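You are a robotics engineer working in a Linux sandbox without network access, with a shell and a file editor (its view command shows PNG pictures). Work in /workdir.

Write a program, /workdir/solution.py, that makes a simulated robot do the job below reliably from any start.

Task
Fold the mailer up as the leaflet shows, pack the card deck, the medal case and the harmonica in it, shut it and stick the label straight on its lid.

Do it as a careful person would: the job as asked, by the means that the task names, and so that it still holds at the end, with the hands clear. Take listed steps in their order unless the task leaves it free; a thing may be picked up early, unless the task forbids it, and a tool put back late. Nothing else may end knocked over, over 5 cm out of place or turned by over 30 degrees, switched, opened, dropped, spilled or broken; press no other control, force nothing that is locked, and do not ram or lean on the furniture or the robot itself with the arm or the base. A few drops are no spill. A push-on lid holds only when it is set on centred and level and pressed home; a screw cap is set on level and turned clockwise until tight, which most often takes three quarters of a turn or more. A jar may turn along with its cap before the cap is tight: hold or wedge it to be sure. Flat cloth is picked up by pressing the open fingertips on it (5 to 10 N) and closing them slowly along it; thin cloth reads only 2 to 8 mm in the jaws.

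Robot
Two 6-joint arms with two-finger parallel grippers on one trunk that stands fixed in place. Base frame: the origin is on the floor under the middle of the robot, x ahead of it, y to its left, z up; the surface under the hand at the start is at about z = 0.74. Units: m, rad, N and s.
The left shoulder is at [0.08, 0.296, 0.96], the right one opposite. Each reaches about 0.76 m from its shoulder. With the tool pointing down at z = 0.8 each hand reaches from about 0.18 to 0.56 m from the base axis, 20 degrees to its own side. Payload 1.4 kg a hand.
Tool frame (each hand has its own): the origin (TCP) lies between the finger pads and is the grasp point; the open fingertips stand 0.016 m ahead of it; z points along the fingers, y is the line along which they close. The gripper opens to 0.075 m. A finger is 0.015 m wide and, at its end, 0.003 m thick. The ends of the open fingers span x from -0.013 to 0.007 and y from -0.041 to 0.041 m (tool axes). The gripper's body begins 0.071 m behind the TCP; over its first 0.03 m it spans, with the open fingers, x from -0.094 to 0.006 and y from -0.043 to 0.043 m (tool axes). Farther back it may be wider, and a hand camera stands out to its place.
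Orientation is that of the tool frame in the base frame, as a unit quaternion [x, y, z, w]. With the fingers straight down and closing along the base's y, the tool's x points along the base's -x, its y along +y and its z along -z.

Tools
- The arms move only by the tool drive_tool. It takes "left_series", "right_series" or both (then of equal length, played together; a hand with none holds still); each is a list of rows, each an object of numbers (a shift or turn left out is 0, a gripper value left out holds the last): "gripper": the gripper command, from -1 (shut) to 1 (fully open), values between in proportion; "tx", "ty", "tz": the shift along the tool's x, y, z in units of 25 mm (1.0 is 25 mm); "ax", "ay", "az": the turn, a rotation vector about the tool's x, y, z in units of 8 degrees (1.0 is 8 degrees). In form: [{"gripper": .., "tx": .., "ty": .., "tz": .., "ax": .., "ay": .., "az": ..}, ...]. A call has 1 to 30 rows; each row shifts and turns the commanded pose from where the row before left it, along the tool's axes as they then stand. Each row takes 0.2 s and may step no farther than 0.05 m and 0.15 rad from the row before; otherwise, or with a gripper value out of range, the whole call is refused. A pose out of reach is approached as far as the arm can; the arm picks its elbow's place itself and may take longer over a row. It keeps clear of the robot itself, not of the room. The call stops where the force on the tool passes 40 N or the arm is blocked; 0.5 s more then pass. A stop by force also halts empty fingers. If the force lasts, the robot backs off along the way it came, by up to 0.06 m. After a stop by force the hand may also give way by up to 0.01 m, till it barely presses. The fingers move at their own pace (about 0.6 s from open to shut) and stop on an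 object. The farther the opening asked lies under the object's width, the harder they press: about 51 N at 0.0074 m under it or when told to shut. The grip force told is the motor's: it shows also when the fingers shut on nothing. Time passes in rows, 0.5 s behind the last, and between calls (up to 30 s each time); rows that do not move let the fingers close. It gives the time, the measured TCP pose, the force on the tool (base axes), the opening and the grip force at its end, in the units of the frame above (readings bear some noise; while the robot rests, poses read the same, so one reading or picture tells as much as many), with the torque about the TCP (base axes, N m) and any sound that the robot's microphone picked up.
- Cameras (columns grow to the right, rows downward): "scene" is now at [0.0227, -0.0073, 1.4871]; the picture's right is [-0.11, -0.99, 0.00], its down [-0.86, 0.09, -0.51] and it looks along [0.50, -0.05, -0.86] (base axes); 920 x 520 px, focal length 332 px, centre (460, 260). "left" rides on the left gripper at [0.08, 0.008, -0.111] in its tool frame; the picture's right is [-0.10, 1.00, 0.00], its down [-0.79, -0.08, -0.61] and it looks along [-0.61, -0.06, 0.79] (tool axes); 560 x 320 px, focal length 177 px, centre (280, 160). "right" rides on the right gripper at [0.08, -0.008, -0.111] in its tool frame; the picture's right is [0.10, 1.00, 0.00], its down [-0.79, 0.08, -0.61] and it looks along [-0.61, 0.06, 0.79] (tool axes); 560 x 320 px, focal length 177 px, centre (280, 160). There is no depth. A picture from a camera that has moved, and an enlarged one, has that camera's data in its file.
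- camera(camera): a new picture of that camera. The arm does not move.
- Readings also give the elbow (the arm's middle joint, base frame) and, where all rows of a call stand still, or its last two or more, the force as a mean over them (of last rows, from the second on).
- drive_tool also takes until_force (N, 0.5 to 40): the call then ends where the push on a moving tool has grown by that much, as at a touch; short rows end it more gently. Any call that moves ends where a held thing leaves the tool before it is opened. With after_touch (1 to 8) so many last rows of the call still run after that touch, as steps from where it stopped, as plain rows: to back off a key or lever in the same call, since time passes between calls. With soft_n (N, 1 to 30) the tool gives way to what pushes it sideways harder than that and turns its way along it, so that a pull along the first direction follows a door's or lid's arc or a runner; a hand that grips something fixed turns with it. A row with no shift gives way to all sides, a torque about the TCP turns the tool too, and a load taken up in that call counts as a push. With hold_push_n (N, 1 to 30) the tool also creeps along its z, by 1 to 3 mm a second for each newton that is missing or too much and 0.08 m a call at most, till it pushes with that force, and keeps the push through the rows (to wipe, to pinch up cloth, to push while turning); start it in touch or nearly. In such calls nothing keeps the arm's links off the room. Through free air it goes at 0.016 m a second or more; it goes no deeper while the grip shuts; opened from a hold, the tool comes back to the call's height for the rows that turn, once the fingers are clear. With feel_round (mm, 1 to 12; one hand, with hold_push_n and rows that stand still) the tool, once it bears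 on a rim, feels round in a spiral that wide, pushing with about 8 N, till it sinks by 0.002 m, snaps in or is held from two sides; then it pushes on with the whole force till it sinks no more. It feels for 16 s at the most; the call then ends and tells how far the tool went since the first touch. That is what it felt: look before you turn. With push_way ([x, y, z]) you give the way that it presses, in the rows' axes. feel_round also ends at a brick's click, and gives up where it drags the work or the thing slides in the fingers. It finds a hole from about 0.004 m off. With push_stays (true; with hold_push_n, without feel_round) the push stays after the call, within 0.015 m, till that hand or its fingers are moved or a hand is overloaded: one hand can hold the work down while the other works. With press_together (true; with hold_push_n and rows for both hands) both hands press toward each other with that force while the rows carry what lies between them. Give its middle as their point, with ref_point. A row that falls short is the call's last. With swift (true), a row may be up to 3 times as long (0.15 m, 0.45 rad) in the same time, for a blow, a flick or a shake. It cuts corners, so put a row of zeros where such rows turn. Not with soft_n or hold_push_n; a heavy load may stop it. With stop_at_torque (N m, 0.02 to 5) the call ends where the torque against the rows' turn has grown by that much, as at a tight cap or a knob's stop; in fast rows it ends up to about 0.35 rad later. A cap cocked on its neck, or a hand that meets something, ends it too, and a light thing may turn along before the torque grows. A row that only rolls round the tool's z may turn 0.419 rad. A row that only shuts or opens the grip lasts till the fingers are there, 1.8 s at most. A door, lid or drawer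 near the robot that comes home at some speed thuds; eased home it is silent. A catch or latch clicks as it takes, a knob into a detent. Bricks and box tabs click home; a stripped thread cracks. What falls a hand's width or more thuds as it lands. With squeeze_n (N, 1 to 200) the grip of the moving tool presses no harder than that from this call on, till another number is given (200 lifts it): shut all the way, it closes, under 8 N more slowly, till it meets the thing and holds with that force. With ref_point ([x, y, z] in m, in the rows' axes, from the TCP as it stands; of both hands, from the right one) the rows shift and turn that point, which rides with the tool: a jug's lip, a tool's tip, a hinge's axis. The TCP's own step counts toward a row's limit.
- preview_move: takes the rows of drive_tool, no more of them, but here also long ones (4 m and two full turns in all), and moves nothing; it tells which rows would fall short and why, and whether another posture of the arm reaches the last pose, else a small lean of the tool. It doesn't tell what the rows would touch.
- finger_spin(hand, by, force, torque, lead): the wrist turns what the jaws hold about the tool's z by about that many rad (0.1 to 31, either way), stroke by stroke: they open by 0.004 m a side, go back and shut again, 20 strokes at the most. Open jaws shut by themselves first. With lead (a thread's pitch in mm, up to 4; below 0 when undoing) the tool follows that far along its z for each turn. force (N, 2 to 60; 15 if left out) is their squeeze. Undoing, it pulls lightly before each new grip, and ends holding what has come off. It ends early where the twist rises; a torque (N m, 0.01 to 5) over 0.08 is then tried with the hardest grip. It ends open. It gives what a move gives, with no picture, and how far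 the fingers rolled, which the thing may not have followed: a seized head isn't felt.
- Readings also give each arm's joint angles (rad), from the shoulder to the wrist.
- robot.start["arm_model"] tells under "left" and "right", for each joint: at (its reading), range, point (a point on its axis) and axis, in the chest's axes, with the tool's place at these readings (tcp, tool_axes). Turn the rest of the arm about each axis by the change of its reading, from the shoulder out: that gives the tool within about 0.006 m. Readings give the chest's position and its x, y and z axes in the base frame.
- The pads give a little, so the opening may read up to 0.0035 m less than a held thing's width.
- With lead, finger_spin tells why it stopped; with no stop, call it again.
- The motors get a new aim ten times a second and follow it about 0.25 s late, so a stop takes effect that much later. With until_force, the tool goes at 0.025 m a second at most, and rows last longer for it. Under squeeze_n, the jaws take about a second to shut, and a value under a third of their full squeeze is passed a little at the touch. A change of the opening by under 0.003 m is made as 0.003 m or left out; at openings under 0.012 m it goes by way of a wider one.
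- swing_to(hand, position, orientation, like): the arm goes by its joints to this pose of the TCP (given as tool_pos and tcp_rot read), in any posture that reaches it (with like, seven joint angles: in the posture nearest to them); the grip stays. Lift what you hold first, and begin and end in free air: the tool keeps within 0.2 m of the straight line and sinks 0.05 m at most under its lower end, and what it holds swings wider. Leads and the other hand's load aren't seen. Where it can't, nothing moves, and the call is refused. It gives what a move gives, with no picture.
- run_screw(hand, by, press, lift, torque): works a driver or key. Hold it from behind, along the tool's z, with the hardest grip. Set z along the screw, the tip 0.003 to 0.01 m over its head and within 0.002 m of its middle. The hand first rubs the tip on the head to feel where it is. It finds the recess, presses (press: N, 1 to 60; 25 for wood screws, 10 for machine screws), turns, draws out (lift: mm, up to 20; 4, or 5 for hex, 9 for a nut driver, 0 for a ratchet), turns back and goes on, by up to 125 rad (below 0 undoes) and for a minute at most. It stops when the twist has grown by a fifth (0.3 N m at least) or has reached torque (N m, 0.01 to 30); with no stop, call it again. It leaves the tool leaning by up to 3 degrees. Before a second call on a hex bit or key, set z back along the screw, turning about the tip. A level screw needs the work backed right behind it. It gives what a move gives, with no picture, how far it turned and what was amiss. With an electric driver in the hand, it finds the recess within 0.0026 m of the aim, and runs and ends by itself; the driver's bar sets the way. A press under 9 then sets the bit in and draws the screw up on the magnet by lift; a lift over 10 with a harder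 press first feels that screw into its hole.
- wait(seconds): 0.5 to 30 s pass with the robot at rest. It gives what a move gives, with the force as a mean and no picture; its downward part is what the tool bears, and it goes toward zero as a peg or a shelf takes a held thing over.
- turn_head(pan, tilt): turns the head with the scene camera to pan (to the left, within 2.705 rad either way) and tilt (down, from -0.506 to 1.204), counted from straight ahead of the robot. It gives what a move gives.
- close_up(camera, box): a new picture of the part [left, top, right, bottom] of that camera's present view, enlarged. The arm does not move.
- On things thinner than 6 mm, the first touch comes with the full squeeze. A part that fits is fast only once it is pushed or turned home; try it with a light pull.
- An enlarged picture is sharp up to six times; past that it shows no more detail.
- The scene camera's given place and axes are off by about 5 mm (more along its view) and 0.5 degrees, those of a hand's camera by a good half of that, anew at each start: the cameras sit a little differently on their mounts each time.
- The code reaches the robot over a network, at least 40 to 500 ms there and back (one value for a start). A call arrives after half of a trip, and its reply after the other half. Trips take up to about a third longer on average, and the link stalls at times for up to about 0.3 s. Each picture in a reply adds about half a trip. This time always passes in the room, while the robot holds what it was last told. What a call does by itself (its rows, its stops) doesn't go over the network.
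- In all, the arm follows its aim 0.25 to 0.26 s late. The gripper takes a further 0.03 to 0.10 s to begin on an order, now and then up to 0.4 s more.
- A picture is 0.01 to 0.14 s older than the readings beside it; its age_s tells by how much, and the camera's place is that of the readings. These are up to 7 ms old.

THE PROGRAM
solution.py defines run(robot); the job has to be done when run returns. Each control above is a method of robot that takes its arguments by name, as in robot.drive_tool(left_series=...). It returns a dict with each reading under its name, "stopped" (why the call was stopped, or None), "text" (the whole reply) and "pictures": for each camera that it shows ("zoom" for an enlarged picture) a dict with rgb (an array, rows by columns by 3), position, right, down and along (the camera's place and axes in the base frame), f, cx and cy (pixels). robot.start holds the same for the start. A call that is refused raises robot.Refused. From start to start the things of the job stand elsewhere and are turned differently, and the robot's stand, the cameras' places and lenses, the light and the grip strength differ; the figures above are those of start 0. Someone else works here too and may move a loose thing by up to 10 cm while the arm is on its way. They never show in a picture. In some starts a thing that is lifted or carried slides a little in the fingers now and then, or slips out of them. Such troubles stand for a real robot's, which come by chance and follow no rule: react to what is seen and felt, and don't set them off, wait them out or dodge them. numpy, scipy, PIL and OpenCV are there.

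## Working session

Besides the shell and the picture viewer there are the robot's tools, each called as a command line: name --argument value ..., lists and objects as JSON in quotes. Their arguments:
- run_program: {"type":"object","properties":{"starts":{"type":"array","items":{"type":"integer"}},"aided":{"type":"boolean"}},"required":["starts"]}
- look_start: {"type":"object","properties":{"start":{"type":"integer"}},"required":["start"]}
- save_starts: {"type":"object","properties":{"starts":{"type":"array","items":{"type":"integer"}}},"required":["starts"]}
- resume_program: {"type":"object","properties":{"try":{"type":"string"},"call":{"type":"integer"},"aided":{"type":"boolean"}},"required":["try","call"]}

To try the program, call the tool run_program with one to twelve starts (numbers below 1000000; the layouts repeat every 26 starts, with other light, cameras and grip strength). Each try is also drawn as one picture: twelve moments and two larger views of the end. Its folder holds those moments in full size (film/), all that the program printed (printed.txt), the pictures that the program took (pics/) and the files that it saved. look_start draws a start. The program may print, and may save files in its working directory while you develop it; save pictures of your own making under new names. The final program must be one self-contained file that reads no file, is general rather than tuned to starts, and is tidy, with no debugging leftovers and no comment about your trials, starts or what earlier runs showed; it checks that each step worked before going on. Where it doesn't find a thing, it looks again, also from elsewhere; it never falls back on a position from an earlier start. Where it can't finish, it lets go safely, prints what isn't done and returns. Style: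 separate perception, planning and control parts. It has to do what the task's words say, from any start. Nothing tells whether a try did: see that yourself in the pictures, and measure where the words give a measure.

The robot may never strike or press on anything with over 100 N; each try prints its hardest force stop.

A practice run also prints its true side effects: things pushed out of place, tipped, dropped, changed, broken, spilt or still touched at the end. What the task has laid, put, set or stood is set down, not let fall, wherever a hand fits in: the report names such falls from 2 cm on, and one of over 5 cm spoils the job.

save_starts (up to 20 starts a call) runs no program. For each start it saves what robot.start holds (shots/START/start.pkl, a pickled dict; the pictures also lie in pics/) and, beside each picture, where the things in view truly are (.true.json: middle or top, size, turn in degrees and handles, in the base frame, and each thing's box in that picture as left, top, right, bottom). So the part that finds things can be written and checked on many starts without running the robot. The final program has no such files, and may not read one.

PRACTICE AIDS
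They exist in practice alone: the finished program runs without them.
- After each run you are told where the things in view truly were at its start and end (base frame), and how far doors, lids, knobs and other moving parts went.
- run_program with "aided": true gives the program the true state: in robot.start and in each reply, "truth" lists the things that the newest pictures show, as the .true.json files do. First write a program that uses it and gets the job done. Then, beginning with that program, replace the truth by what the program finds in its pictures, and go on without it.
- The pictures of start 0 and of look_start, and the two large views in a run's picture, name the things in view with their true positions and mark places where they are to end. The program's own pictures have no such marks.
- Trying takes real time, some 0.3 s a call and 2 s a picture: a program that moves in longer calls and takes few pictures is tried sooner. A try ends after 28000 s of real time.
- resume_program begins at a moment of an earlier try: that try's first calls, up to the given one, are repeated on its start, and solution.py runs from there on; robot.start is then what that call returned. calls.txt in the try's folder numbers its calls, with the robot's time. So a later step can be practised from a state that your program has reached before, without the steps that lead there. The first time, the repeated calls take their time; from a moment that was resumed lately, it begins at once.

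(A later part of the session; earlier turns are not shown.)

```bash
cd /workdir; cat src/d2_track.py src/d5_eyes.py src/g2_survey.py; cat dev/h2.py exp/t2.py exp/dbg.py
```

```text
# ======================================================================
# Perception: the shape of the mailer
# ======================================================================

PANEL_CORNERS = np.array([panel.corners[np.minimum(np.arange(8), len(panel.corners) - 1)] for panel in PANELS.values()])


def lineage(name):
    return [name] + lineage(PANELS[name].parent) if name else []


FINE_SPREAD = np.array([0.004, 0.004, 2.5] + [6] * len(CREASES))
LEAST = np.array([-np.inf] * 3 + [{None: 0, "base": -3}.get(PANELS[name].parent, -45) for name in CREASES])
CARRIES = np.array([[crease in lineage(name) for crease in CREASES] for name in PANELS])


def stacked_frames(numbers):
    return np.stack(list(Mailer.of(numbers).frames().values()), -3)


def nearness(frames, eye, rays):
    """For rays from the eye, one over the multiple of the ray at which it first meets the card; else 0."""
    corners = place(frames, PANEL_CORNERS) - eye
    heights = dot(corners[..., 0, :], frames[..., :3, 2])[..., None] + 1e-9
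    sides = np.cross(corners, np.roll(corners, -1, -2)) * np.sign(heights)[..., None]
    planes = np.concatenate([(frames[..., :3, 2] / heights)[..., None, :], sides], -2).swapaxes(-2, -3)
    planes = planes.reshape(*planes.shape[:-3], -1, 3).astype(np.float32)
    values = planes @ np.swapaxes(rays, -1, -2).astype(np.float32)
    values = values.reshape(*values.shape[:-2], 9, len(PANELS), -1)
    return np.where(values[..., 1:, :, :].min(-3) >= 0, values[..., 0, :, :], 0).max(-2)


class Evidence:
    """What one view says about the mailer: where edges run, and where card or table shows."""

    def __init__(self, view, middle):
        self.view = view
        millimetre = float(view.scale(middle)) / 1000
        blur = max(0.8 * millimetre, 0.8)
        known = view.known(max(2.5 * millimetre, 2.5))
        tensor = 0
        for image, gain in ((view.light, 1.0), (view.cardness, 0.4)):
            smooth = cv2.GaussianBlur(image, (0, 0), blur) * gain * 2.5 * blur
            dx, dy = (cv2.Sobel(smooth, cv2.CV_32F, *order) / 8 for order in ((1, 0), (0, 1)))
            tensor = tensor + np.dstack([dx * dx, dx * dy, dy * dy]) * known[..., None]
        self.sharp = np.dstack([cv2.GaussianBlur(tensor, (0, 0), blur), known])
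        capped = tensor / (1 + (tensor[..., :1] + tensor[..., 2:]) / 0.04)
        self.soft = np.dstack([cv2.GaussianBlur(capped, (0, 0), 3 * blur) * 2, known])
        self.cell = max(round(7 * millimetre), 4)
        step = max(round(10 * millimetre), 8)
        rows, columns = np.nonzero((view.card | view.table)[::step, ::step] & (known[::step, ::step] > 0))
        rays = view.rays(np.c_[columns, rows] * float(step))
        near = np.linalg.norm(np.cross(unit(rays), middle - view.eye), axis=1) < 0.33
        self.rays, self.is_card = rays[near], view.card[rows * step, columns * step][near]

    def rims(self, frames):
        """The rims' points, the ways across them, how much each one counts and how well its flutes show."""
        T = frames[..., RIM.panel, :3, :]
        points, along, out = ((T[..., :3] @ v[..., None])[..., 0] for v in (RIM.points, RIM.along, RIM.out))
        points, normal = points + T[..., 3], T[..., 2]
        toward = unit(self.view.eye - points)
        face_only = (dot(out, toward) < 0) | ~RIM.cut
        points = points + normal * (face_only * np.sign(dot(normal, toward)) * CARD / 2)[..., None]
        rays = points - self.view.eye
        seen = nearness(frames, self.view.eye, rays) < 1 + 0.004 / np.linalg.norm(rays, axis=-1)
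        across = np.cross(along, toward)
        weights = np.linalg.norm(across, axis=-1) * seen * np.where(RIM.cut, 1, 0.5) * RIM.plain
        return points, unit(across), weights, np.where(face_only, 0, np.clip(3 * dot(out, toward), 0, 1))

    def contrast(self, tensor, points, across):
        """The step in brightness or colour across the rims, and whether the picture tells."""
        n = unit(self.view.pixels(points + 0.001 * across) - self.view.pixels(points))
        xx, xy, yy, known = np.moveaxis(self.view.sample(tensor, points), -1, 0)
        return np.sqrt(np.maximum(xx * n[..., 0] ** 2 + 2 * xy * n[..., 0] * n[..., 1] + yy * n[..., 1] ** 2, 0)), known

    def wrong_pixels(self, frames):
        return np.sum((nearness(frames, self.view.eye, self.rays) > 0) != self.is_card, axis=-1)

    def score(self, frames, tensor):
        """How well each of a stack of shapes explains the view; a bit of an edge earns its credit only once."""
        points, across, weights, fluted = self.rims(frames)
        step, known = self.contrast(tensor, points, across)
        merit = weights * known * (0.8 + 0.7 * fluted) * (np.tanh(step / (0.13 + 0.17 * fluted)) - 0.4)
        cells = (np.clip(self.view.pixels(points), 0, self.view.size) // self.cell).astype(int)
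        credit = np.zeros((len(frames), *(self.view.size // self.cell + 1)))
        np.maximum.at(credit, (np.arange(len(frames))[:, None], cells[..., 0], cells[..., 1]), merit)
        return credit.sum((1, 2)) + np.minimum(merit, 0).sum(1) - self.wrong_pixels(frames)

    def edges(self, mailer, frames, reach):
        """Rates of the rims' places by the mailer's numbers, how far off the edges lie, and their weights."""
        points, across, weights, _ = self.rims(frames)
        keep = weights > 0.1
        points, across, weights = points[keep], across[keep], weights[keep]
        offsets = np.linspace(-reach, reach, 21)
        step, known = self.contrast(self.sharp, points[:, None] + offsets[:, None] * across[:, None], across[:, None])
        misses, heights = peaks(step, offsets)
        axes = np.array([EZ] + [T[:3, :3] @ PANELS[name].axis for name, T in zip(CREASES, frames)])
        pivots = np.array([mailer.pose[:3, 3]] + [place(T, PANELS[name].hinge) for name, T in zip(CREASES, frames)])
        turns = dot(np.cross(axes, points[:, None] - pivots), across[:, None]) * np.radians(1)
        turns[:, 1:] *= CARRIES[RIM.panel[keep]]
        return np.c_[across[:, :2], turns], misses, weights * known[:, 10] * np.clip((heights - 0.04) / 0.1, 0, 1)


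def settle(evidence, numbers, expected, spread):
    """Pull the mailer's rims onto the nearest edges."""
    for reach in (0.009, 0.007, 0.005, 0.004, 0.003, 0.003):
        found = [e.edges(Mailer.of(numbers), stacked_frames(numbers), reach) for e in evidence]
        rates, misses, weights = (np.concatenate(column) for column in zip(*found))
        change, _ = robust_step(rates, misses, weights / 0.002 ** 2, reach / 3, expected - numbers, spread)
        numbers = np.maximum(numbers + change, LEAST)
    return numbers


def fit_mailer(views, mailer, spread):
    """The shape near an expected one that best explains the views, and the share of the card that it gets wrong in the first."""
    evidence = [Evidence(view, mailer.point(0, 0, 0.04)) for view in views]
    expected = mailer.numbers()
    random = np.random.default_rng(0)

    def scores(numbers, kind):
        frames = stacked_frames(numbers)
        penalty = np.sum(np.log1p(((numbers - expected) / spread) ** 2), axis=-1)
        return sum(e.score(frames, getattr(e, kind)) for e in evidence) - 1.5 * penalty

    def distinct(pool, count):
        kept = []
        for numbers in pool:
            if len(kept) < count and all(np.any(np.abs(numbers - other) > FINE_SPREAD) for other in kept):
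                kept.append(numbers)
        return np.array(kept)

    loose = spread > FINE_SPREAD
    best = expected[None]
    for turn in range(6 if loose.any() else 0):
        parents = best[(len(best) * random.random(40 + 20 * loose.sum()) ** 2).astype(int)]
        fresh = expected + spread * random.normal(size=parents.shape)
        nudged = parents + spread * random.normal(size=parents.shape) * 0.6 ** turn / 2
        redraw = random.random(parents.shape) < (1.3 / loose.sum() if turn else 1)
        pool = np.maximum(np.r_[best, np.where(loose, np.where(redraw, fresh, nudged), parents)], LEAST)
        best = distinct(pool[np.argsort(-scores(pool, "soft"))], 8)
    fits = np.array([settle(evidence, numbers, expected, spread) for numbers in distinct([expected, *best], 7)])
    numbers = fits[np.argmax(scores(fits, "sharp"))]
    return Mailer.of(numbers), evidence[0].wrong_pixels(stacked_frames(numbers)) / max(1, evidence[0].is_card.sum())


# ======================================================================
# Perception: the cameras
# ======================================================================

class Eyes:
    """Takes pictures, and keeps what is known about the cameras."""

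    def __init__(self, robot, hands):
        self.robot, self.hands = robot, hands
        first = {name: View(picture) for name, picture in robot.start["pictures"].items()}
        self.tints = {name: view.tint for name, view in first.items()}
        self.mounts = {side: inverse(hands[side].read_pose) @ first[side].stated for side in SIDES}
        self.scene = first["scene"]
        self.scene_correction = np.eye(4)

    def overview(self):
        picture = self.robot.camera(camera="scene")["pictures"]["scene"]
        self.scene = View(picture, self.scene_correction, self.tints["scene"])
        return self.scene

    def close_up(self, points, border):
        """An enlarged view from the head that holds the points and a border (m) around them."""
        size, pixels = self.scene.size, self.scene.pixels(np.reshape(points, (-1, 3)))
        extent = np.ptp(pixels, axis=0) + 2 * border * self.scene.scale(np.reshape(points, (-1, 3)).mean(0))
        extent = size * np.clip(np.max(extent / size), 1 / 7, 1)
        corner = np.clip((pixels.min(0) + pixels.max(0) - extent) / 2, 0, size - extent)
        reply = self.robot.close_up(camera="scene", box=np.r_[corner, corner + extent].astype(int).tolist())
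        return View(reply["pictures"]["zoom"], self.scene_correction, self.tints["scene"])

    def from_hand(self, side):
        hand = self.hands[side]
        correction = camera_correction(hand.arm, hand.q, self.mounts[side], hand.arm.errors)
        picture = self.robot.camera(camera=side)["pictures"][side]
        return View(picture, correction, self.tints[side])


# ======================================================================
# The job: finding things and calibrating
# ======================================================================

LOOKOUTS = ((0.22, 0.41, 1.01), (0.33, 0.17, 1.0), (0.4, 0.42, 0.96), (0.23, 0.24, 1.0))
FLAT = [0.3] * len(CREASES)


def look_out(bench, lookout):
    for side in SIDES:
        bench.park(side, lookout)
    return bench.eyes.overview()


def measure_blank(bench, rough):
    view = bench.eyes.close_up(place(rough.pose, OUTLINE), 0.03)
    bench.room.mailer, wrong = fit_mailer([view], rough, np.r_[0.01, 0.01, 2.4, FLAT])
    return view, wrong


def find_mailer(bench):
    """Find the table and the flat blank on it, and set the head's camera right by the blank."""
    bench.control.take(bench.robot.turn_head(pan=0, tilt=1.05))
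    for lookout in LOOKOUTS:
        view = look_out(bench, lookout)
        bench.room.table, depth = find_table(view)
        rough, score = find_blank(view)
        depth = max(depth, place(rough.pose, OUTLINE)[:, 0].max() + 0.02)
        right, left = np.percentile(bench.room.table.corners[:, 1], [0, 100])
        bench.room.blocks.update({"leaflet": Block((depth + 0.1, 0, TABLE_Z), 0, (0.2, 2, 0.5)),
                                  "left end": Block((0.5, max(left, 0.5) + 0.12, TABLE_Z), 0, (2, 0.2, 2)),
                                  "right end": Block((0.5, min(right, -0.5) - 0.15, TABLE_Z), 0, (2, 0.2, 0.2))})
        if score > 0.45:
            view, wrong = measure_blank(bench, rough)
            if locate_camera(view, bench.mailer, np.repeat([0.006, 0.009], 3)) is not None:
                bench.eyes.scene_correction = view.pose @ inverse(view.stated)
                return
    raise Setback("the mailer is not to be seen")


def find_mailer_again(bench, creases):
    """With the hands away, look for the mailer ever farther from where and how it should be."""
    def near(mailer, spread, slid):
        bench.room.mailer = mailer
        return bench.measure({name: (mailer.angles[name], spread) for name in creases}, (), slid)

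    look_out(bench, LOOKOUTS[0])
    guess, fits = bench.mailer, []
    for spread, slid in ((20, 0.015), (30, 0.03), (20, 0.06), (45, 0.03), (30, 0.08), (45, 0.05)):
        fits.append(near(near(guess, spread, slid)[0], spread / 2, slid / 3))
        if fits[-1][1] < 0.08:
            break
    bench.room.mailer = mailer = min(fits, key=lambda fit: fit[1])[0]
    bench.look({name: (mailer.angles[name], 5) for name in creases})


def calibrate(bench, side):
    """Learn an arm's errors from what its camera sees of the flat blank."""
    hand, eyes, blank = bench.hands[side], bench.eyes, bench.mailer
    sightings = []
    for q in plan_sightings(bench.room, side, eyes.mounts[side], 9):
        pose = hand.arm.true_tool(q)
        bench.travel(side, Waypoint(pose[:3, :3], place(pose, TIP), opening=WIDE_OPEN), 0.05, exact=False)
        view = eyes.from_hand(side)
        information = locate_camera(view, blank, np.repeat([0.015, 0.05] if len(sightings) < 3 else [0.01, 0.025], 3))
        if information is not None:
            sightings.append((hand.q, view.pose, information))
            hand.arm.errors, misfits = fit_arm(hand.arm, eyes.mounts[side], sightings)
    bench.park(side, LOOKOUTS[0])
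    measure_blank(bench, find_blank(eyes.overview())[0])
    moved = np.abs(bench.mailer.pose - blank.pose)
    if moved[:2, 3].max() > 0.002 or moved[0, :2].max() > 0.01:
        raise Setback("the mailer has moved")
    if len(sightings) < 6 or np.median(misfits) > 2.5:
        raise Setback(f"the {side} hand's camera does not agree with its arm")


def sight_thing(bench, name, view, middle, half):
    """Note where an item or the label lies, if the view shows it well enough."""
    room = bench.room
    if name == "label":
        label, score = find_feeder(view, middle, half)
        if score > 0.5:
            bench.label, room.blocks["feeder"] = label, feeder_under(label)
        return score > 0.5
    others = [block for other, block in room.blocks.items() if other != name and other in (*ITEMS, "feeder")]
    item, score = find_item(view, name, middle, half, hidden_by(view, room.mailer, others))
    if score > 0.55:
        known = room.blocks.get(name, item)
        room.blocks[name] = Block(item.centre, known.yaw + wrap(item.yaw - known.yaw, 180), item.size)
    return score > 0.55


def find_things(bench, names):
    """Look for things all over the table, with the arms here and there, till each one has been seen."""
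    missing = list(names)
    for lookout in LOOKOUTS:
        view = look_out(bench, lookout)
        for name in list(missing):
            if sight_thing(bench, name, view, (0.47, 0), (0.33, 0.68)):
                middle = bench.label[:3, 3] if name == "label" else bench.room.blocks[name].centre
                if sight_thing(bench, name, bench.eyes.close_up(middle, 0.11), middle, (0.03, 0.03)):
                    missing.remove(name)
        if not missing:
            return
    raise Setback("not to be seen: " + ", ".join(missing))


# ---------------------------------------------------------------- dev harness
import pickle, base64, time, traceback
np.set_printoptions(suppress=True, linewidth=200)
LOG = open('log.txt', 'w')
def log(*a): print(*a, file=LOG, flush=True)
def mm(v): return np.round(np.asarray(v) * 1e3, 1) if np.ndim(v) else round(float(v) * 1e3, 1)
def short(n): return ''.join(w[0] for w in n.split()).upper() if n != 'lid' else 'LID'
class Spy:
    def __init__(s, robot, n0=0):
        s._r = robot; s.start = robot.start; s.Refused = robot.Refused; s.n = n0; s.T = {}; s.fresh = {}; s.last = robot.start; s.seen = set(); s.pics = 0
        s.note(robot.start)
    def note(s, r):
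        t = r.get('truth') or []
        if isinstance(t, dict): t = t.get('things', [])
        if t: s.fresh = {x['name']: x for x in t}; s.T.update(s.fresh)
        for l in r.get('text', '').split('\n'):
            if l.strip() and not l.startswith(('time', 'left_', 'right_', 'chest', 'head pan', 'left joints allow', 'stops so far', 'right joints allow', 'taken')) and 'of its own' not in l and 'pic' not in l:
                log('   TEXT', s.n, l[:200])
        if r.get('stopped'): log('   STOP', s.n, r['stopped'])
    def __getattr__(s, name):
        f = getattr(s._r, name)
        def call(**k):
            try: r = f(**k)
            except s.Refused as e: log('   REFUSED', s.n, name, str(e)[:200]); raise
            s.n += 1; s.note(r); s.pics += name in ('camera', 'close_up')
            if 'left_tool_pos' in r: s.last = r
            return r
        return call
def freeze(o, memo):
    if isinstance(o, Spy): return ('@robot',)
    if isinstance(o, dict): return {k: freeze(v, memo) for k, v in o.items()}
    if isinstance(o, list): return [freeze(v, memo) for v in o]
    if type(o).__name__ in globals() and hasattr(o, '__dict__'):
        if id(o) in memo: return ('@ref', id(o))
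        memo[id(o)] = 1
        return ('@obj', id(o), type(o).__name__, {k: freeze(v, memo) for k, v in vars(o).items() if not (isinstance(o, View) and np.size(v) > 999)})
    return o
def thaw(o, memo):
    if isinstance(o, dict): return {k: thaw(v, memo) for k, v in o.items()}
    if isinstance(o, list): return [thaw(v, memo) for v in o]
    if isinstance(o, tuple) and len(o) and isinstance(o[0], str) and o[0][0] == '@':
        if o[0] == '@robot': return memo['robot']
        if o[0] == '@obj':
            x = memo[o[1]] = object.__new__(globals()[o[2]]); vars(x).update(thaw(o[3], memo))
        return memo[o[1]]
    return o
def checkpoint(b, name):
    pickle.dump({'n': b.robot.n, 'T': b.robot.T, 'name': name, 'bench': freeze(b, {})}, open(f'cp_{name}.pkl', 'wb'))
    log('CHECKPOINT', name, b.robot.n, 'pics', b.robot.pics, 't %.0f' % b.robot.last.get('time', 0), 'cpu %.0f' % time.process_time())
def make_bench(robot):
    global STATE
    if robot.start['time'] < 1: return Bench(Spy(robot))
    def off(x):
        b = thaw(pickle.loads(base64.b64decode(x))['bench'], {'robot': None})
        return sum(np.abs(b.hands[s].read_pose[:3, 3] - robot.start[s + '_tool_pos']).sum() for s in SIDES)
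    STATE = min(STATES, key=off)
    st = pickle.loads(base64.b64decode(STATE)); spy = Spy(robot, st['n']); spy.T = st['T']
    b = thaw(st['bench'], {'robot': spy}); vars(b).setdefault('tipped', 0)
    for m in (b.mailer, *(b.stations or {}).values()): m.angles.setdefault('base', 0)
    for h in b.hands.values(): vars(h).setdefault('barred', [])
    return b
def log_things(b):
    T = b.robot.T
    for n, P, per in [('mailer', b.mailer.pose, 360), ('label', b.label, 360)] + [(n, b.room.blocks[n].pose, 180) for n in ITEMS if n in b.room.blocks]:
        if n in T and P is not None: log('  THING', n, np.round(P[:2, 3], 3), '%.0f' % yaw_of(P), 'err', mm(P[:2, 3] - T[n]['centre'][:2]), '%.1f' % wrap(yaw_of(P) - T[n]['yaw'], per))
def angles_text(m, T, doubt=None, fresh=()):
    out = []
    for n in CREASES:
        t = T.get('mailer ' + n, {}).get('now') if 'mailer ' + n in fresh else None; a = m.angles[n]
        if n in (doubt or {}) or (t is not None and abs(t - a) > 3) or (t is None and doubt is None and abs(a) > 3):
            out.append('%s=%.0f' % (short(n), a) + ('' if t is None else '(%.0f)' % t) + ('?%.0f' % doubt[n] if n in (doubt or {}) and doubt[n] > 2 else ''))
    return ' '.join(out)
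_measure = Bench.measure
def measure(s, expected, hands, slid):
    fresh = set(); note = s.robot.note
    def note2(r): note(r); fresh.update(s.robot.fresh)
    s.robot.note = note2; m, wrong = _measure(s, expected, hands, slid); del s.robot.note; t = s.robot.T.get('mailer')
    log('  LOOK', s.robot.n, '%.3f %.3f %.1f' % (m.x, m.y, m.yaw), 'e%+.0f,%+.0f,%+.1f' % (*mm(np.subtract((m.x, m.y), t['centre'][:2])), wrap(m.yaw - t['yaw'])) if t else '', 'w%.2f' % wrong, angles_text(m, s.robot.T, {n: 0 for n in expected}, fresh))
    old, s.room.mailer = s.mailer, m; keep(s, 1 + len(hands)); s.room.mailer = old
    return m, wrong
Bench.measure = measure
def trace(name, show=lambda r, *a: ''):
    f = globals()[name]
    def g(*a, **k):
        b = next((x for x in a if isinstance(x, Bench)), None); n = b.robot.n if b else ''
        r = f(*a, **k); log(' ', name, n, *[x for x in a if isinstance(x, str)], show(r, *a)); return r
    globals()[name] = g
def vec(v): return '(' + ' '.join('%.2f' % x for x in v) + ')'
trace('plan_transfer', lambda r, *a: '%s m%.0f to %s' % (r[0], r[3] * 1e3, vec(r[2][:2, 3])))
trace('plan_pokes', lambda r, *a: 'm%.0f' % (r[1] * 1e3))
trace('plan_stations', lambda r, *a: ' '.join(vec(m.numbers()[:3]) for m in r[0].values()))
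trace('measure_blank', lambda r, b, m: '%.3f %.3f %.1f' % tuple(b.mailer.numbers()[:3]) + ' w%.2f' % r[1])
trace('plan_drag', lambda r, room, st: r and '%d/%d span %.2f to %s' % (len(r['left']), len(st), np.linalg.norm(r['left'][0] - r['right'][0]), vec(st[len(r['left']) - 1].numbers()[:3])))
trace('plan_hold', lambda r, *a: r[0] and 'F%.0f o%.0f m%.0f' % (-r[0].force[2], r[0].opening * 1e3, r[1] * 1e3))
trace('plan_label', lambda r, *a: '%s %s %s %s' % (*r[:3], vec(r[3].numbers()[:3])))
trace('label_on_lid', lambda r, b: (r is not None and '%s %.1f' % (mm(r[:2, 3]), yaw_of(r)), {k: v for k, v in b.robot.T.get('label', {}).items() if k in ('centre', 'yaw', 'tilt', 'foot_top_z')}))
trace('find_item', lambda r, *a: '%s %.0f s%.2f' % (vec(r[0].centre[:2]), r[0].yaw, r[1]))
for _n in ('draw_item', 'move_item', 'straighten_back_wall'): trace(_n)
_view = View.__init__
def view_init(s, picture, *a): _view(s, picture, *a); s.rgb = picture['rgb']; SHOWN.append(s); del SHOWN[:-3]
View.__init__ = view_init; SHOWN = []; BENCHES = []
def overlay(v, b):
    im = np.ascontiguousarray((255 * (v.rgb[..., ::-1] / 255.) ** .8).astype(np.uint8)); k = 920 / im.shape[1]; im = cv2.resize(im, (920, 520), interpolation=cv2.INTER_CUBIC)
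    def dots(P, c):
        for p in v.pixels(P[(P - v.eye) @ v.pose[:3, 2] > .02]): cv2.circle(im, tuple(int(x) for x in np.clip((p + .5) * k, -9, 999)), 1, c, -1)
    F = stacked_frames(b.mailer.numbers()); P = np.einsum('nij,nj->ni', F[RIM.panel][:, :3, :3], RIM.points) + F[RIM.panel][:, :3, 3]
    dots(P[nearness(F, v.eye, P - v.eye) < 1 + .004 / np.linalg.norm(P - v.eye, axis=1)], (255, 255, 0))
    for h in b.hands.values(): dots(place(h.pose, [TIP + [x, y * h.opening / 2, 0] for x in (-.005, 0, .005) for y in (-1, 1)]), (0, 0, 255))
    return im
def keep(b, count):
    if not isinstance(b.robot._r.start.get('truth'), type(None)) or 1:
        for i, v in enumerate(SHOWN[-count:]): cv2.imwrite('ov_%03d_%d.jpg' % (b.robot.n, i), overlay(v, b), [1, 85])
def snap(b, *cams):
    for c in cams: b.eyes.from_hand(c) if c in SIDES else b.eyes.close_up(b.mailer.point(0, 0, .05), .16) if isinstance(c, str) else b.eyes.close_up(c, .06)
    keep(b, len(cams)); log('  SNAP', b.robot.n, angles_text(b.mailer, b.robot.T, None, b.robot.fresh))
def st(b, side, tag=''):
    h = b.hands[side]; I = inverse(b.mailer.pose); r = lambda v: '(' + ' '.join('%.0f' % x for x in v) + ')'
    log(f"   {b.robot.n:3d} {tag} {side[0]} at{r(1e3 * place(I, place(h.pose, h.goal.point)))} miss{r(1e3 * I[:3, :3] @ h.miss())} F{r(I[:3, :3] @ h.force())} w{h.opening * 1e3:.0f}")
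_follow = Controller.follow; VERBOSE = [0]
def follow(s, pace=0.008, **paths):
    _follow(s, pace, **paths)
    if VERBOSE[0] and BENCHES:
        name = [f.name for f in traceback.extract_stack() if f.name not in ('follow', 'move', 'g')][-1]
        for side in paths: st(BENCHES[-1], side, name)
Controller.follow = follow
_init = Setback.__init__
def setback_init(s, *a):
    Exception.__init__(s, *a); log('  SETBACK', BENCHES[-1].robot.n if BENCHES else '', *a, '<', ' '.join(f.name for f in traceback.extract_stack()[-7:-1] if f.name not in ('g', '<lambda>', 'follow', 'move', 'play', 'go', 'run', 'carry_out')))
Setback.__init__ = setback_init
def go(robot, last=99, tries=None):
    global TRIES
    TRIES = tries or TRIES
    b = make_bench(robot); BENCHES.append(b); k0 = int(pickle.loads(base64.b64decode(STATE))['name'].split('_')[0]) if 'STATE' in globals() else 0
    vars(b.control).setdefault('clicks', 0)
    if b.stations and 'lid' not in b.stations: b.stations['lid'] = Mailer(.425, 0, -90)
    try:
        for k, (name, step, creases) in enumerate(STEPS[:last + 1]):
            if k < k0: continue
            if k > max(2, k0): checkpoint(b, str(k))
            log('==', k, name); trouble = carry_out(b, step, creases)
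            if trouble: log('GAVE UP', k, trouble); print('GAVE UP', k, trouble); b.stand_back(); return
        checkpoint(b, str(k + 1)); print('DONE', k)
    except Exception: log('FAILED', b.robot.n, ''.join(l for l in traceback.format_exc().splitlines(True) if not l.startswith('    '))[-700:]); print('CRASH', k)
_fwo = fold_wall_over
def fold_wall_over(b, wall, *a): checkpoint(b, '5_' + wall[:4]); _fwo(b, wall, *a)
_rs = roll_side
def roll_side(b, side): checkpoint(b, '%d_roll' % (6 + (side == 'left'))); _rs(b, side)
def run(robot): VERBOSE[0] = 1; go(robot)
_tr = Bench.travel
def tr(s, side, w, margin=.02, skip=(), exact=True):
    try: _tr(s, side, w, margin, skip, exact)
    except Setback:
        h = s.hands[side]; q, slack = h.arm.reach(w.pose); op = max(h.opening, w.opening or 0)
        log('   NOWAY slack %.2f' % slack, np.round(h.aim, 2), np.round(q, 2), op)
        for x in (h.aim, q): log('     ', {k: (mm(a), mm(b)) for k, (a, b) in s.room.gaps(side, x, op).items() if min(a, b) < .03})
        raise
Bench.travel = tr
```

```bash
cd /workdir; dev/lg 77_start12 "== 9" "xxxx" 170 | head -60; echo; dev/lg 77_start5 "== 9" "== 10" 170 | head -70
```

```text
== 9 shut the lid
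   400 pinch l at(-132 63 146) miss(0 -0 -0) F(1 1 -2) w2
   400 pinch r at(132 61 145) miss(0 1 1) F(-0 0 -1) w2
   401 bend_wings l at(-133 63 146) miss(1 0 0) F(1 1 -5) w2
   401 bend_wings r at(132 61 144) miss(-0 1 2) F(-0 -0 -3) w2
   403 bend_wings l at(-118 31 146) miss(1 -0 0) F(0 -0 -3) w2
   405 bend_wings r at(118 31 144) miss(-2 -0 2) F(0 -1 -2) w2
   406 let_go l at(-143 1 176) miss(-1 -0 -2) F(-1 -1 1) w24
   406 let_go r at(144 1 175) miss(1 -2 -2) F(0 -1 1) w24
  LOOK 409 0.430 -0.030 -95.3 e+8,-4,-0.3 w0.06 LID=1 LLW=47(49) RFE=86(90) RLW=49(49) RWT=90(82) RIW=89(98)
   412 pinch l at(-56 -58 58) miss(1 -0 2) F(0 -0 -1) w2
   413 bend_tuck l at(-57 -59 57) miss(2 0 4) F(1 0 -11) w2
   416 pinch r at(56 58 239) miss(-1 1 -4) F(-1 0 -1) w2
   417 bend_tuck r at(57 72 176) miss(-2 1 1) F(-0 1 -2) w2
   419 bend_tuck r at(57 34 213) miss(-2 -0 0) F(1 -1 -1) w2
   420 let_go r at(85 1 238) miss(1 -1 -2) F(1 -1 1) w24
   421 let_go l at(-92 -59 94) miss(1 -0 -0) F(-0 -0 1) w30
  LOOK 423 0.429 -0.030 -94.9 e+7,-4,+0.1 w0.02 LID=-7(-9) TF=66(66) RWT=90(82)
   431 lower_lid l at(-80 11 154) miss(-2 -36 -69) F(5 2 -12) w45
   431 lower_lid r at(80 12 151) miss(3 -37 -66) F(-3 0 -11) w45
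   433 lower_lid l at(-127 -10 146) miss(-0 0 -0) F(-1 -1 1) w44
   433 lower_lid r at(128 -10 146) miss(-0 0 0) F(1 -0 1) w44
  LOOK 436 0.417 -0.039 -98.6 e+39,-8,+0.4 w0.28 LID=27(16) TF=46(66) LLW=79(36) LWT=90(94) LIW=91(86) RLW=83(35) RIW=90(86)
   439 tuck_in l at(-97 -52 72) miss(1 2 3) F(1 0 -10) w0
   443 tuck_in r at(-3 8 118) miss(3 -26 -15) F(-1 -3 -4) w70
   444 tuck_in l at(-136 -50 97) miss(0 -0 -2) F(0 0 0) w0
   TEXT 445 stopped in row 7 (right hand): the held thing left the tool; the commanded pose is now the measured one
   STOP 445 stopped in row 7 (right hand): the held thing left the tool; the commanded pose is now the measured one
  SETBACK 445 a move was stopped: stopped in row 7 (right hand): the held thing left the tool; the commanded pose is now the measured one < tuck_in send
   446 let_go r at(19 -36 152) miss(-2 5 5) F(-0 1 1) w75
  LOOK 452 0.411 -0.046 -102.4 e+40,-9,-0.4 w0.25 LID=25(12) TF=72(82) LLW=38(38) RFE=84(90) RLW=71(35) RIW=91(86)
  LOOK 453 0.409 -0.045 -102.1 e+38,-8,-0.1 w0.24 LID=24(12) TF=73(82) LLW=38(38) RFE=85(90) RLW=71(35) RIW=92(86)
  LOOK 454 0.379 -0.039 -102.1 e+8,-2,-0.1 w0.06 LID=12(12) TF=84(82) LLW=38(38) RFE=85(90) RLW=63(35) RIW=92(86)
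  LOOK 455 0.379 -0.039 -102.2 e+8,-2,-0.2 w0.02 LID=11(12) TF=86(82) LLW=38(38) RFE=85(90) RLW=35(35) RIW=92(86)
  LOOK 456 0.379 -0.039 -102.1 e+8,-2,-0.1 w0.00 LID=11(12) TF=85(82) LLW=38(38) RFE=86(90) RLW=35(35) RIW=92(86)
   461 pinch l at(-123 14 137) miss(0 1 1) F(1 2 -1) w2
   461 pinch r at(124 16 138) miss(0 0 1) F(-1 1 -1) w2
   462 bend_wings l at(-123 14 136) miss(0 0 2) F(1 1 -4) w2
   462 bend_wings r at(125 17 137) miss(-1 -0 2) F(-1 0 -3) w2
   463 bend_wings l at(-99 -2 134) miss(-4 3 1) F(-0 1 -4) w2
   464 bend_wings r at(99 -3 135) miss(5 4 0) F(0 2 -3) w2
   TEXT 465 right hand out of reach, approached as far as the arm can: row 10 (row 10: the arm would meet the robot's body; short by 0.01 m and 0.0 rad)
   REFUSED 465 swing_to it found no way there; nothing moved
  SETBACK 465 the right hand does not get there < bend_wings let_go send
   466 let_go l at(-135 -69 169) miss(-1 2 -1) F(1 5 -3) w39
   TEXT 467 right hand out of reach, approached as far as the arm can: row 5 (row 5: the arm would meet the robot's body; short by 0.011 m and 0.0 rad)
   468 let_go r at(121 -65 165) miss(3 -0 -3) F(0 -0 -0) w39
  LOOK 475 0.381 -0.028 -105.2 e+9,-4,-0.2 w0.02 LID=11 TF=85(83) LLW=47(48) LWT=89(95) RFE=85(90) RLW=47(47) RIW=93(86)
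  LOOK 476 0.381 -0.028 -105.2 e+9,-4,-0.2 w0.01 LID=12 TF=85(83) LFE=86(90) LLW=47(48) LWT=89(95) RFE=84(90) RLW=46(47) RIW=93(86)
  LOOK 477 0.381 -0.028 -105.2 e+9,-4,-0.2 w0.00 LID=11 TF=85(83) LFE=86(90) LLW=47(48) LWT=89(95) RFE=84(90) RLW=46(47) RIW=93(86)
   TEXT 482 right hand out of reach, approached as far as the arm can: row 25 (row 25: the arm would meet the robot's body; short by 0.005 m and 0.035 rad)
   REFUSED 482 swing_to it found no way there; nothing moved
  SETBACK 482 the right hand does not get there < shut_lid lower_lid send
   483 let_go l at(-112 -59 134) miss(-2 4 2) F(-2 -1 0) w59
   TEXT 484 right hand out of reach, approached as far as the arm can: row 5 (row 5: the arm would meet the robot's body; short by 0.011 m and 0.0 rad)
   485 let_go r at(117 -52 139) miss(0 -2 -1) F(2 -1 1) w59
  LOOK 491 0.384 -0.028 -103.5 e+7,-3,-0.5 w0.01 LID=15 TF=93(89) LLW=50(51) LWT=89(95) RFE=83(90) RLW=40(40) RIW=94(86)
  LOOK 492 0.383 -0.028 -103.6 e+6,-3,-0.6 w0.01 LID=15 TF=93(89) LLW=50(51) LWT=89(95) RFE=83(90) RLW=40(40) RIW=94(86)
  LOOK 493 0.383 -0.028 -103.6 e+6,-3,-0.6 w0.02 LID=15 TF=93(89) LLW=50(51) LWT=89(95) RFE=83(90) RLW=39(40) RIW=94(86)
   TEXT 498 right hand out of reach, approached as far as the arm can: row 27 (row 27: joint 4 at its end (1 is at the shoulder); short by 0.006 m and 0.035 rad)

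== 9 shut the lid
   380 pinch l at(-131 59 142) miss(-1 2 4) F(-0 -0 0) w2
   380 pinch r at(132 60 146) miss(-0 1 0) F(-1 1 -2) w2
   381 bend_wings l at(-131 58 141) miss(-1 2 5) F(-0 -0 -3) w2
   381 bend_wings r at(132 60 145) miss(-0 1 1) F(-1 0 -4) w2
   383 bend_wings l at(-118 26 142) miss(1 2 5) F(-0 -0 -3) w2
   385 bend_wings r at(118 28 146) miss(-1 0 1) F(-0 -0 -3) w2
   386 let_go l at(-144 -4 171) miss(-0 0 -0) F(-1 -1 1) w24
   386 let_go r at(146 -3 175) miss(-1 1 -0) F(-0 0 -1) w24
  LOOK 389 0.427 -0.015 -93.2 e+9,+1,+0.8 w0.14 LID=1 LFE=85(90) LBE=81(90) LLW=49(47) LWT=85(91) LIW=85(89) RLW=49(50) RWT=92(82) RIW=94(98)
   392 pinch l at(-56 -60 58) miss(1 0 3) F(0 -0 -0) w2
   393 bend_tuck l at(-58 -61 56) miss(3 2 5) F(0 -0 -10) w2
   396 pinch r at(56 61 234) miss(-1 1 1) F(0 0 0) w2
   397 bend_tuck r at(56 73 178) miss(-1 2 -1) F(-1 2 -3) w2
   399 bend_tuck r at(57 35 211) miss(-2 0 3) F(1 -2 -1) w2
   400 let_go r at(85 1 236) miss(1 0 -2) F(-1 1 -1) w24
   401 let_go l at(-89 -63 93) miss(-1 1 -0) F(-1 -0 1) w30
  LOOK 403 0.427 -0.015 -93.2 e+9,+1,-0.2 w0.10 LID=-6 TF=62(64) LFE=85(90) LBE=81(90) LWT=85(91) LIW=85(89)
   410 lower_lid l at(-83 -30 81) miss(0 4 4) F(2 1 -1) w45
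   410 lower_lid r at(82 -29 84) miss(1 3 1) F(-2 1 -2) w44
   412 lower_lid l at(-128 -12 144) miss(0 1 1) F(-2 -1 1) w44
   412 lower_lid r at(127 -10 144) miss(1 -0 1) F(2 -1 1) w44
  LOOK 415 0.433 -0.015 -94.1 e+9,+2,-0.1 w0.03 LID=35 TF=66(66) LFE=85(90) LLW=88(88) LWT=85(91) RFE=82(90) RLW=86(88) RWT=93(82)
   418 tuck_in l at(-97 -53 72) miss(1 3 4) F(1 0 -9) w0
   422 tuck_in r at(1 -4 109) miss(-1 -11 -4) F(0 -2 -2) w70
   423 tuck_in l at(-136 -50 95) miss(0 0 1) F(-1 -1 1) w0
   424 tuck_in r at(5 -21 68) miss(-5 -1 7) F(0 -1 -5) w70
   426 release r at(25 -21 103) miss(1 -0 -1) F(0 -0 1) w70
   427 let_go r at(53 -21 147) miss(-1 0 -1) F(0 -0 1) w75
  LOOK 430 0.431 -0.014 -93.7 e+6,+3,+0.3 w0.02 LID=93 TF=85 LFE=85(90) LWT=85(91) LIW=85(89) RFE=82(90) RBE=82(90) RLW=86(89) ROW=94(90) RWT=93(81)
CHECKPOINT 10 430 pics 102 t 1221 cpu 89
== 10 stick the label on
```

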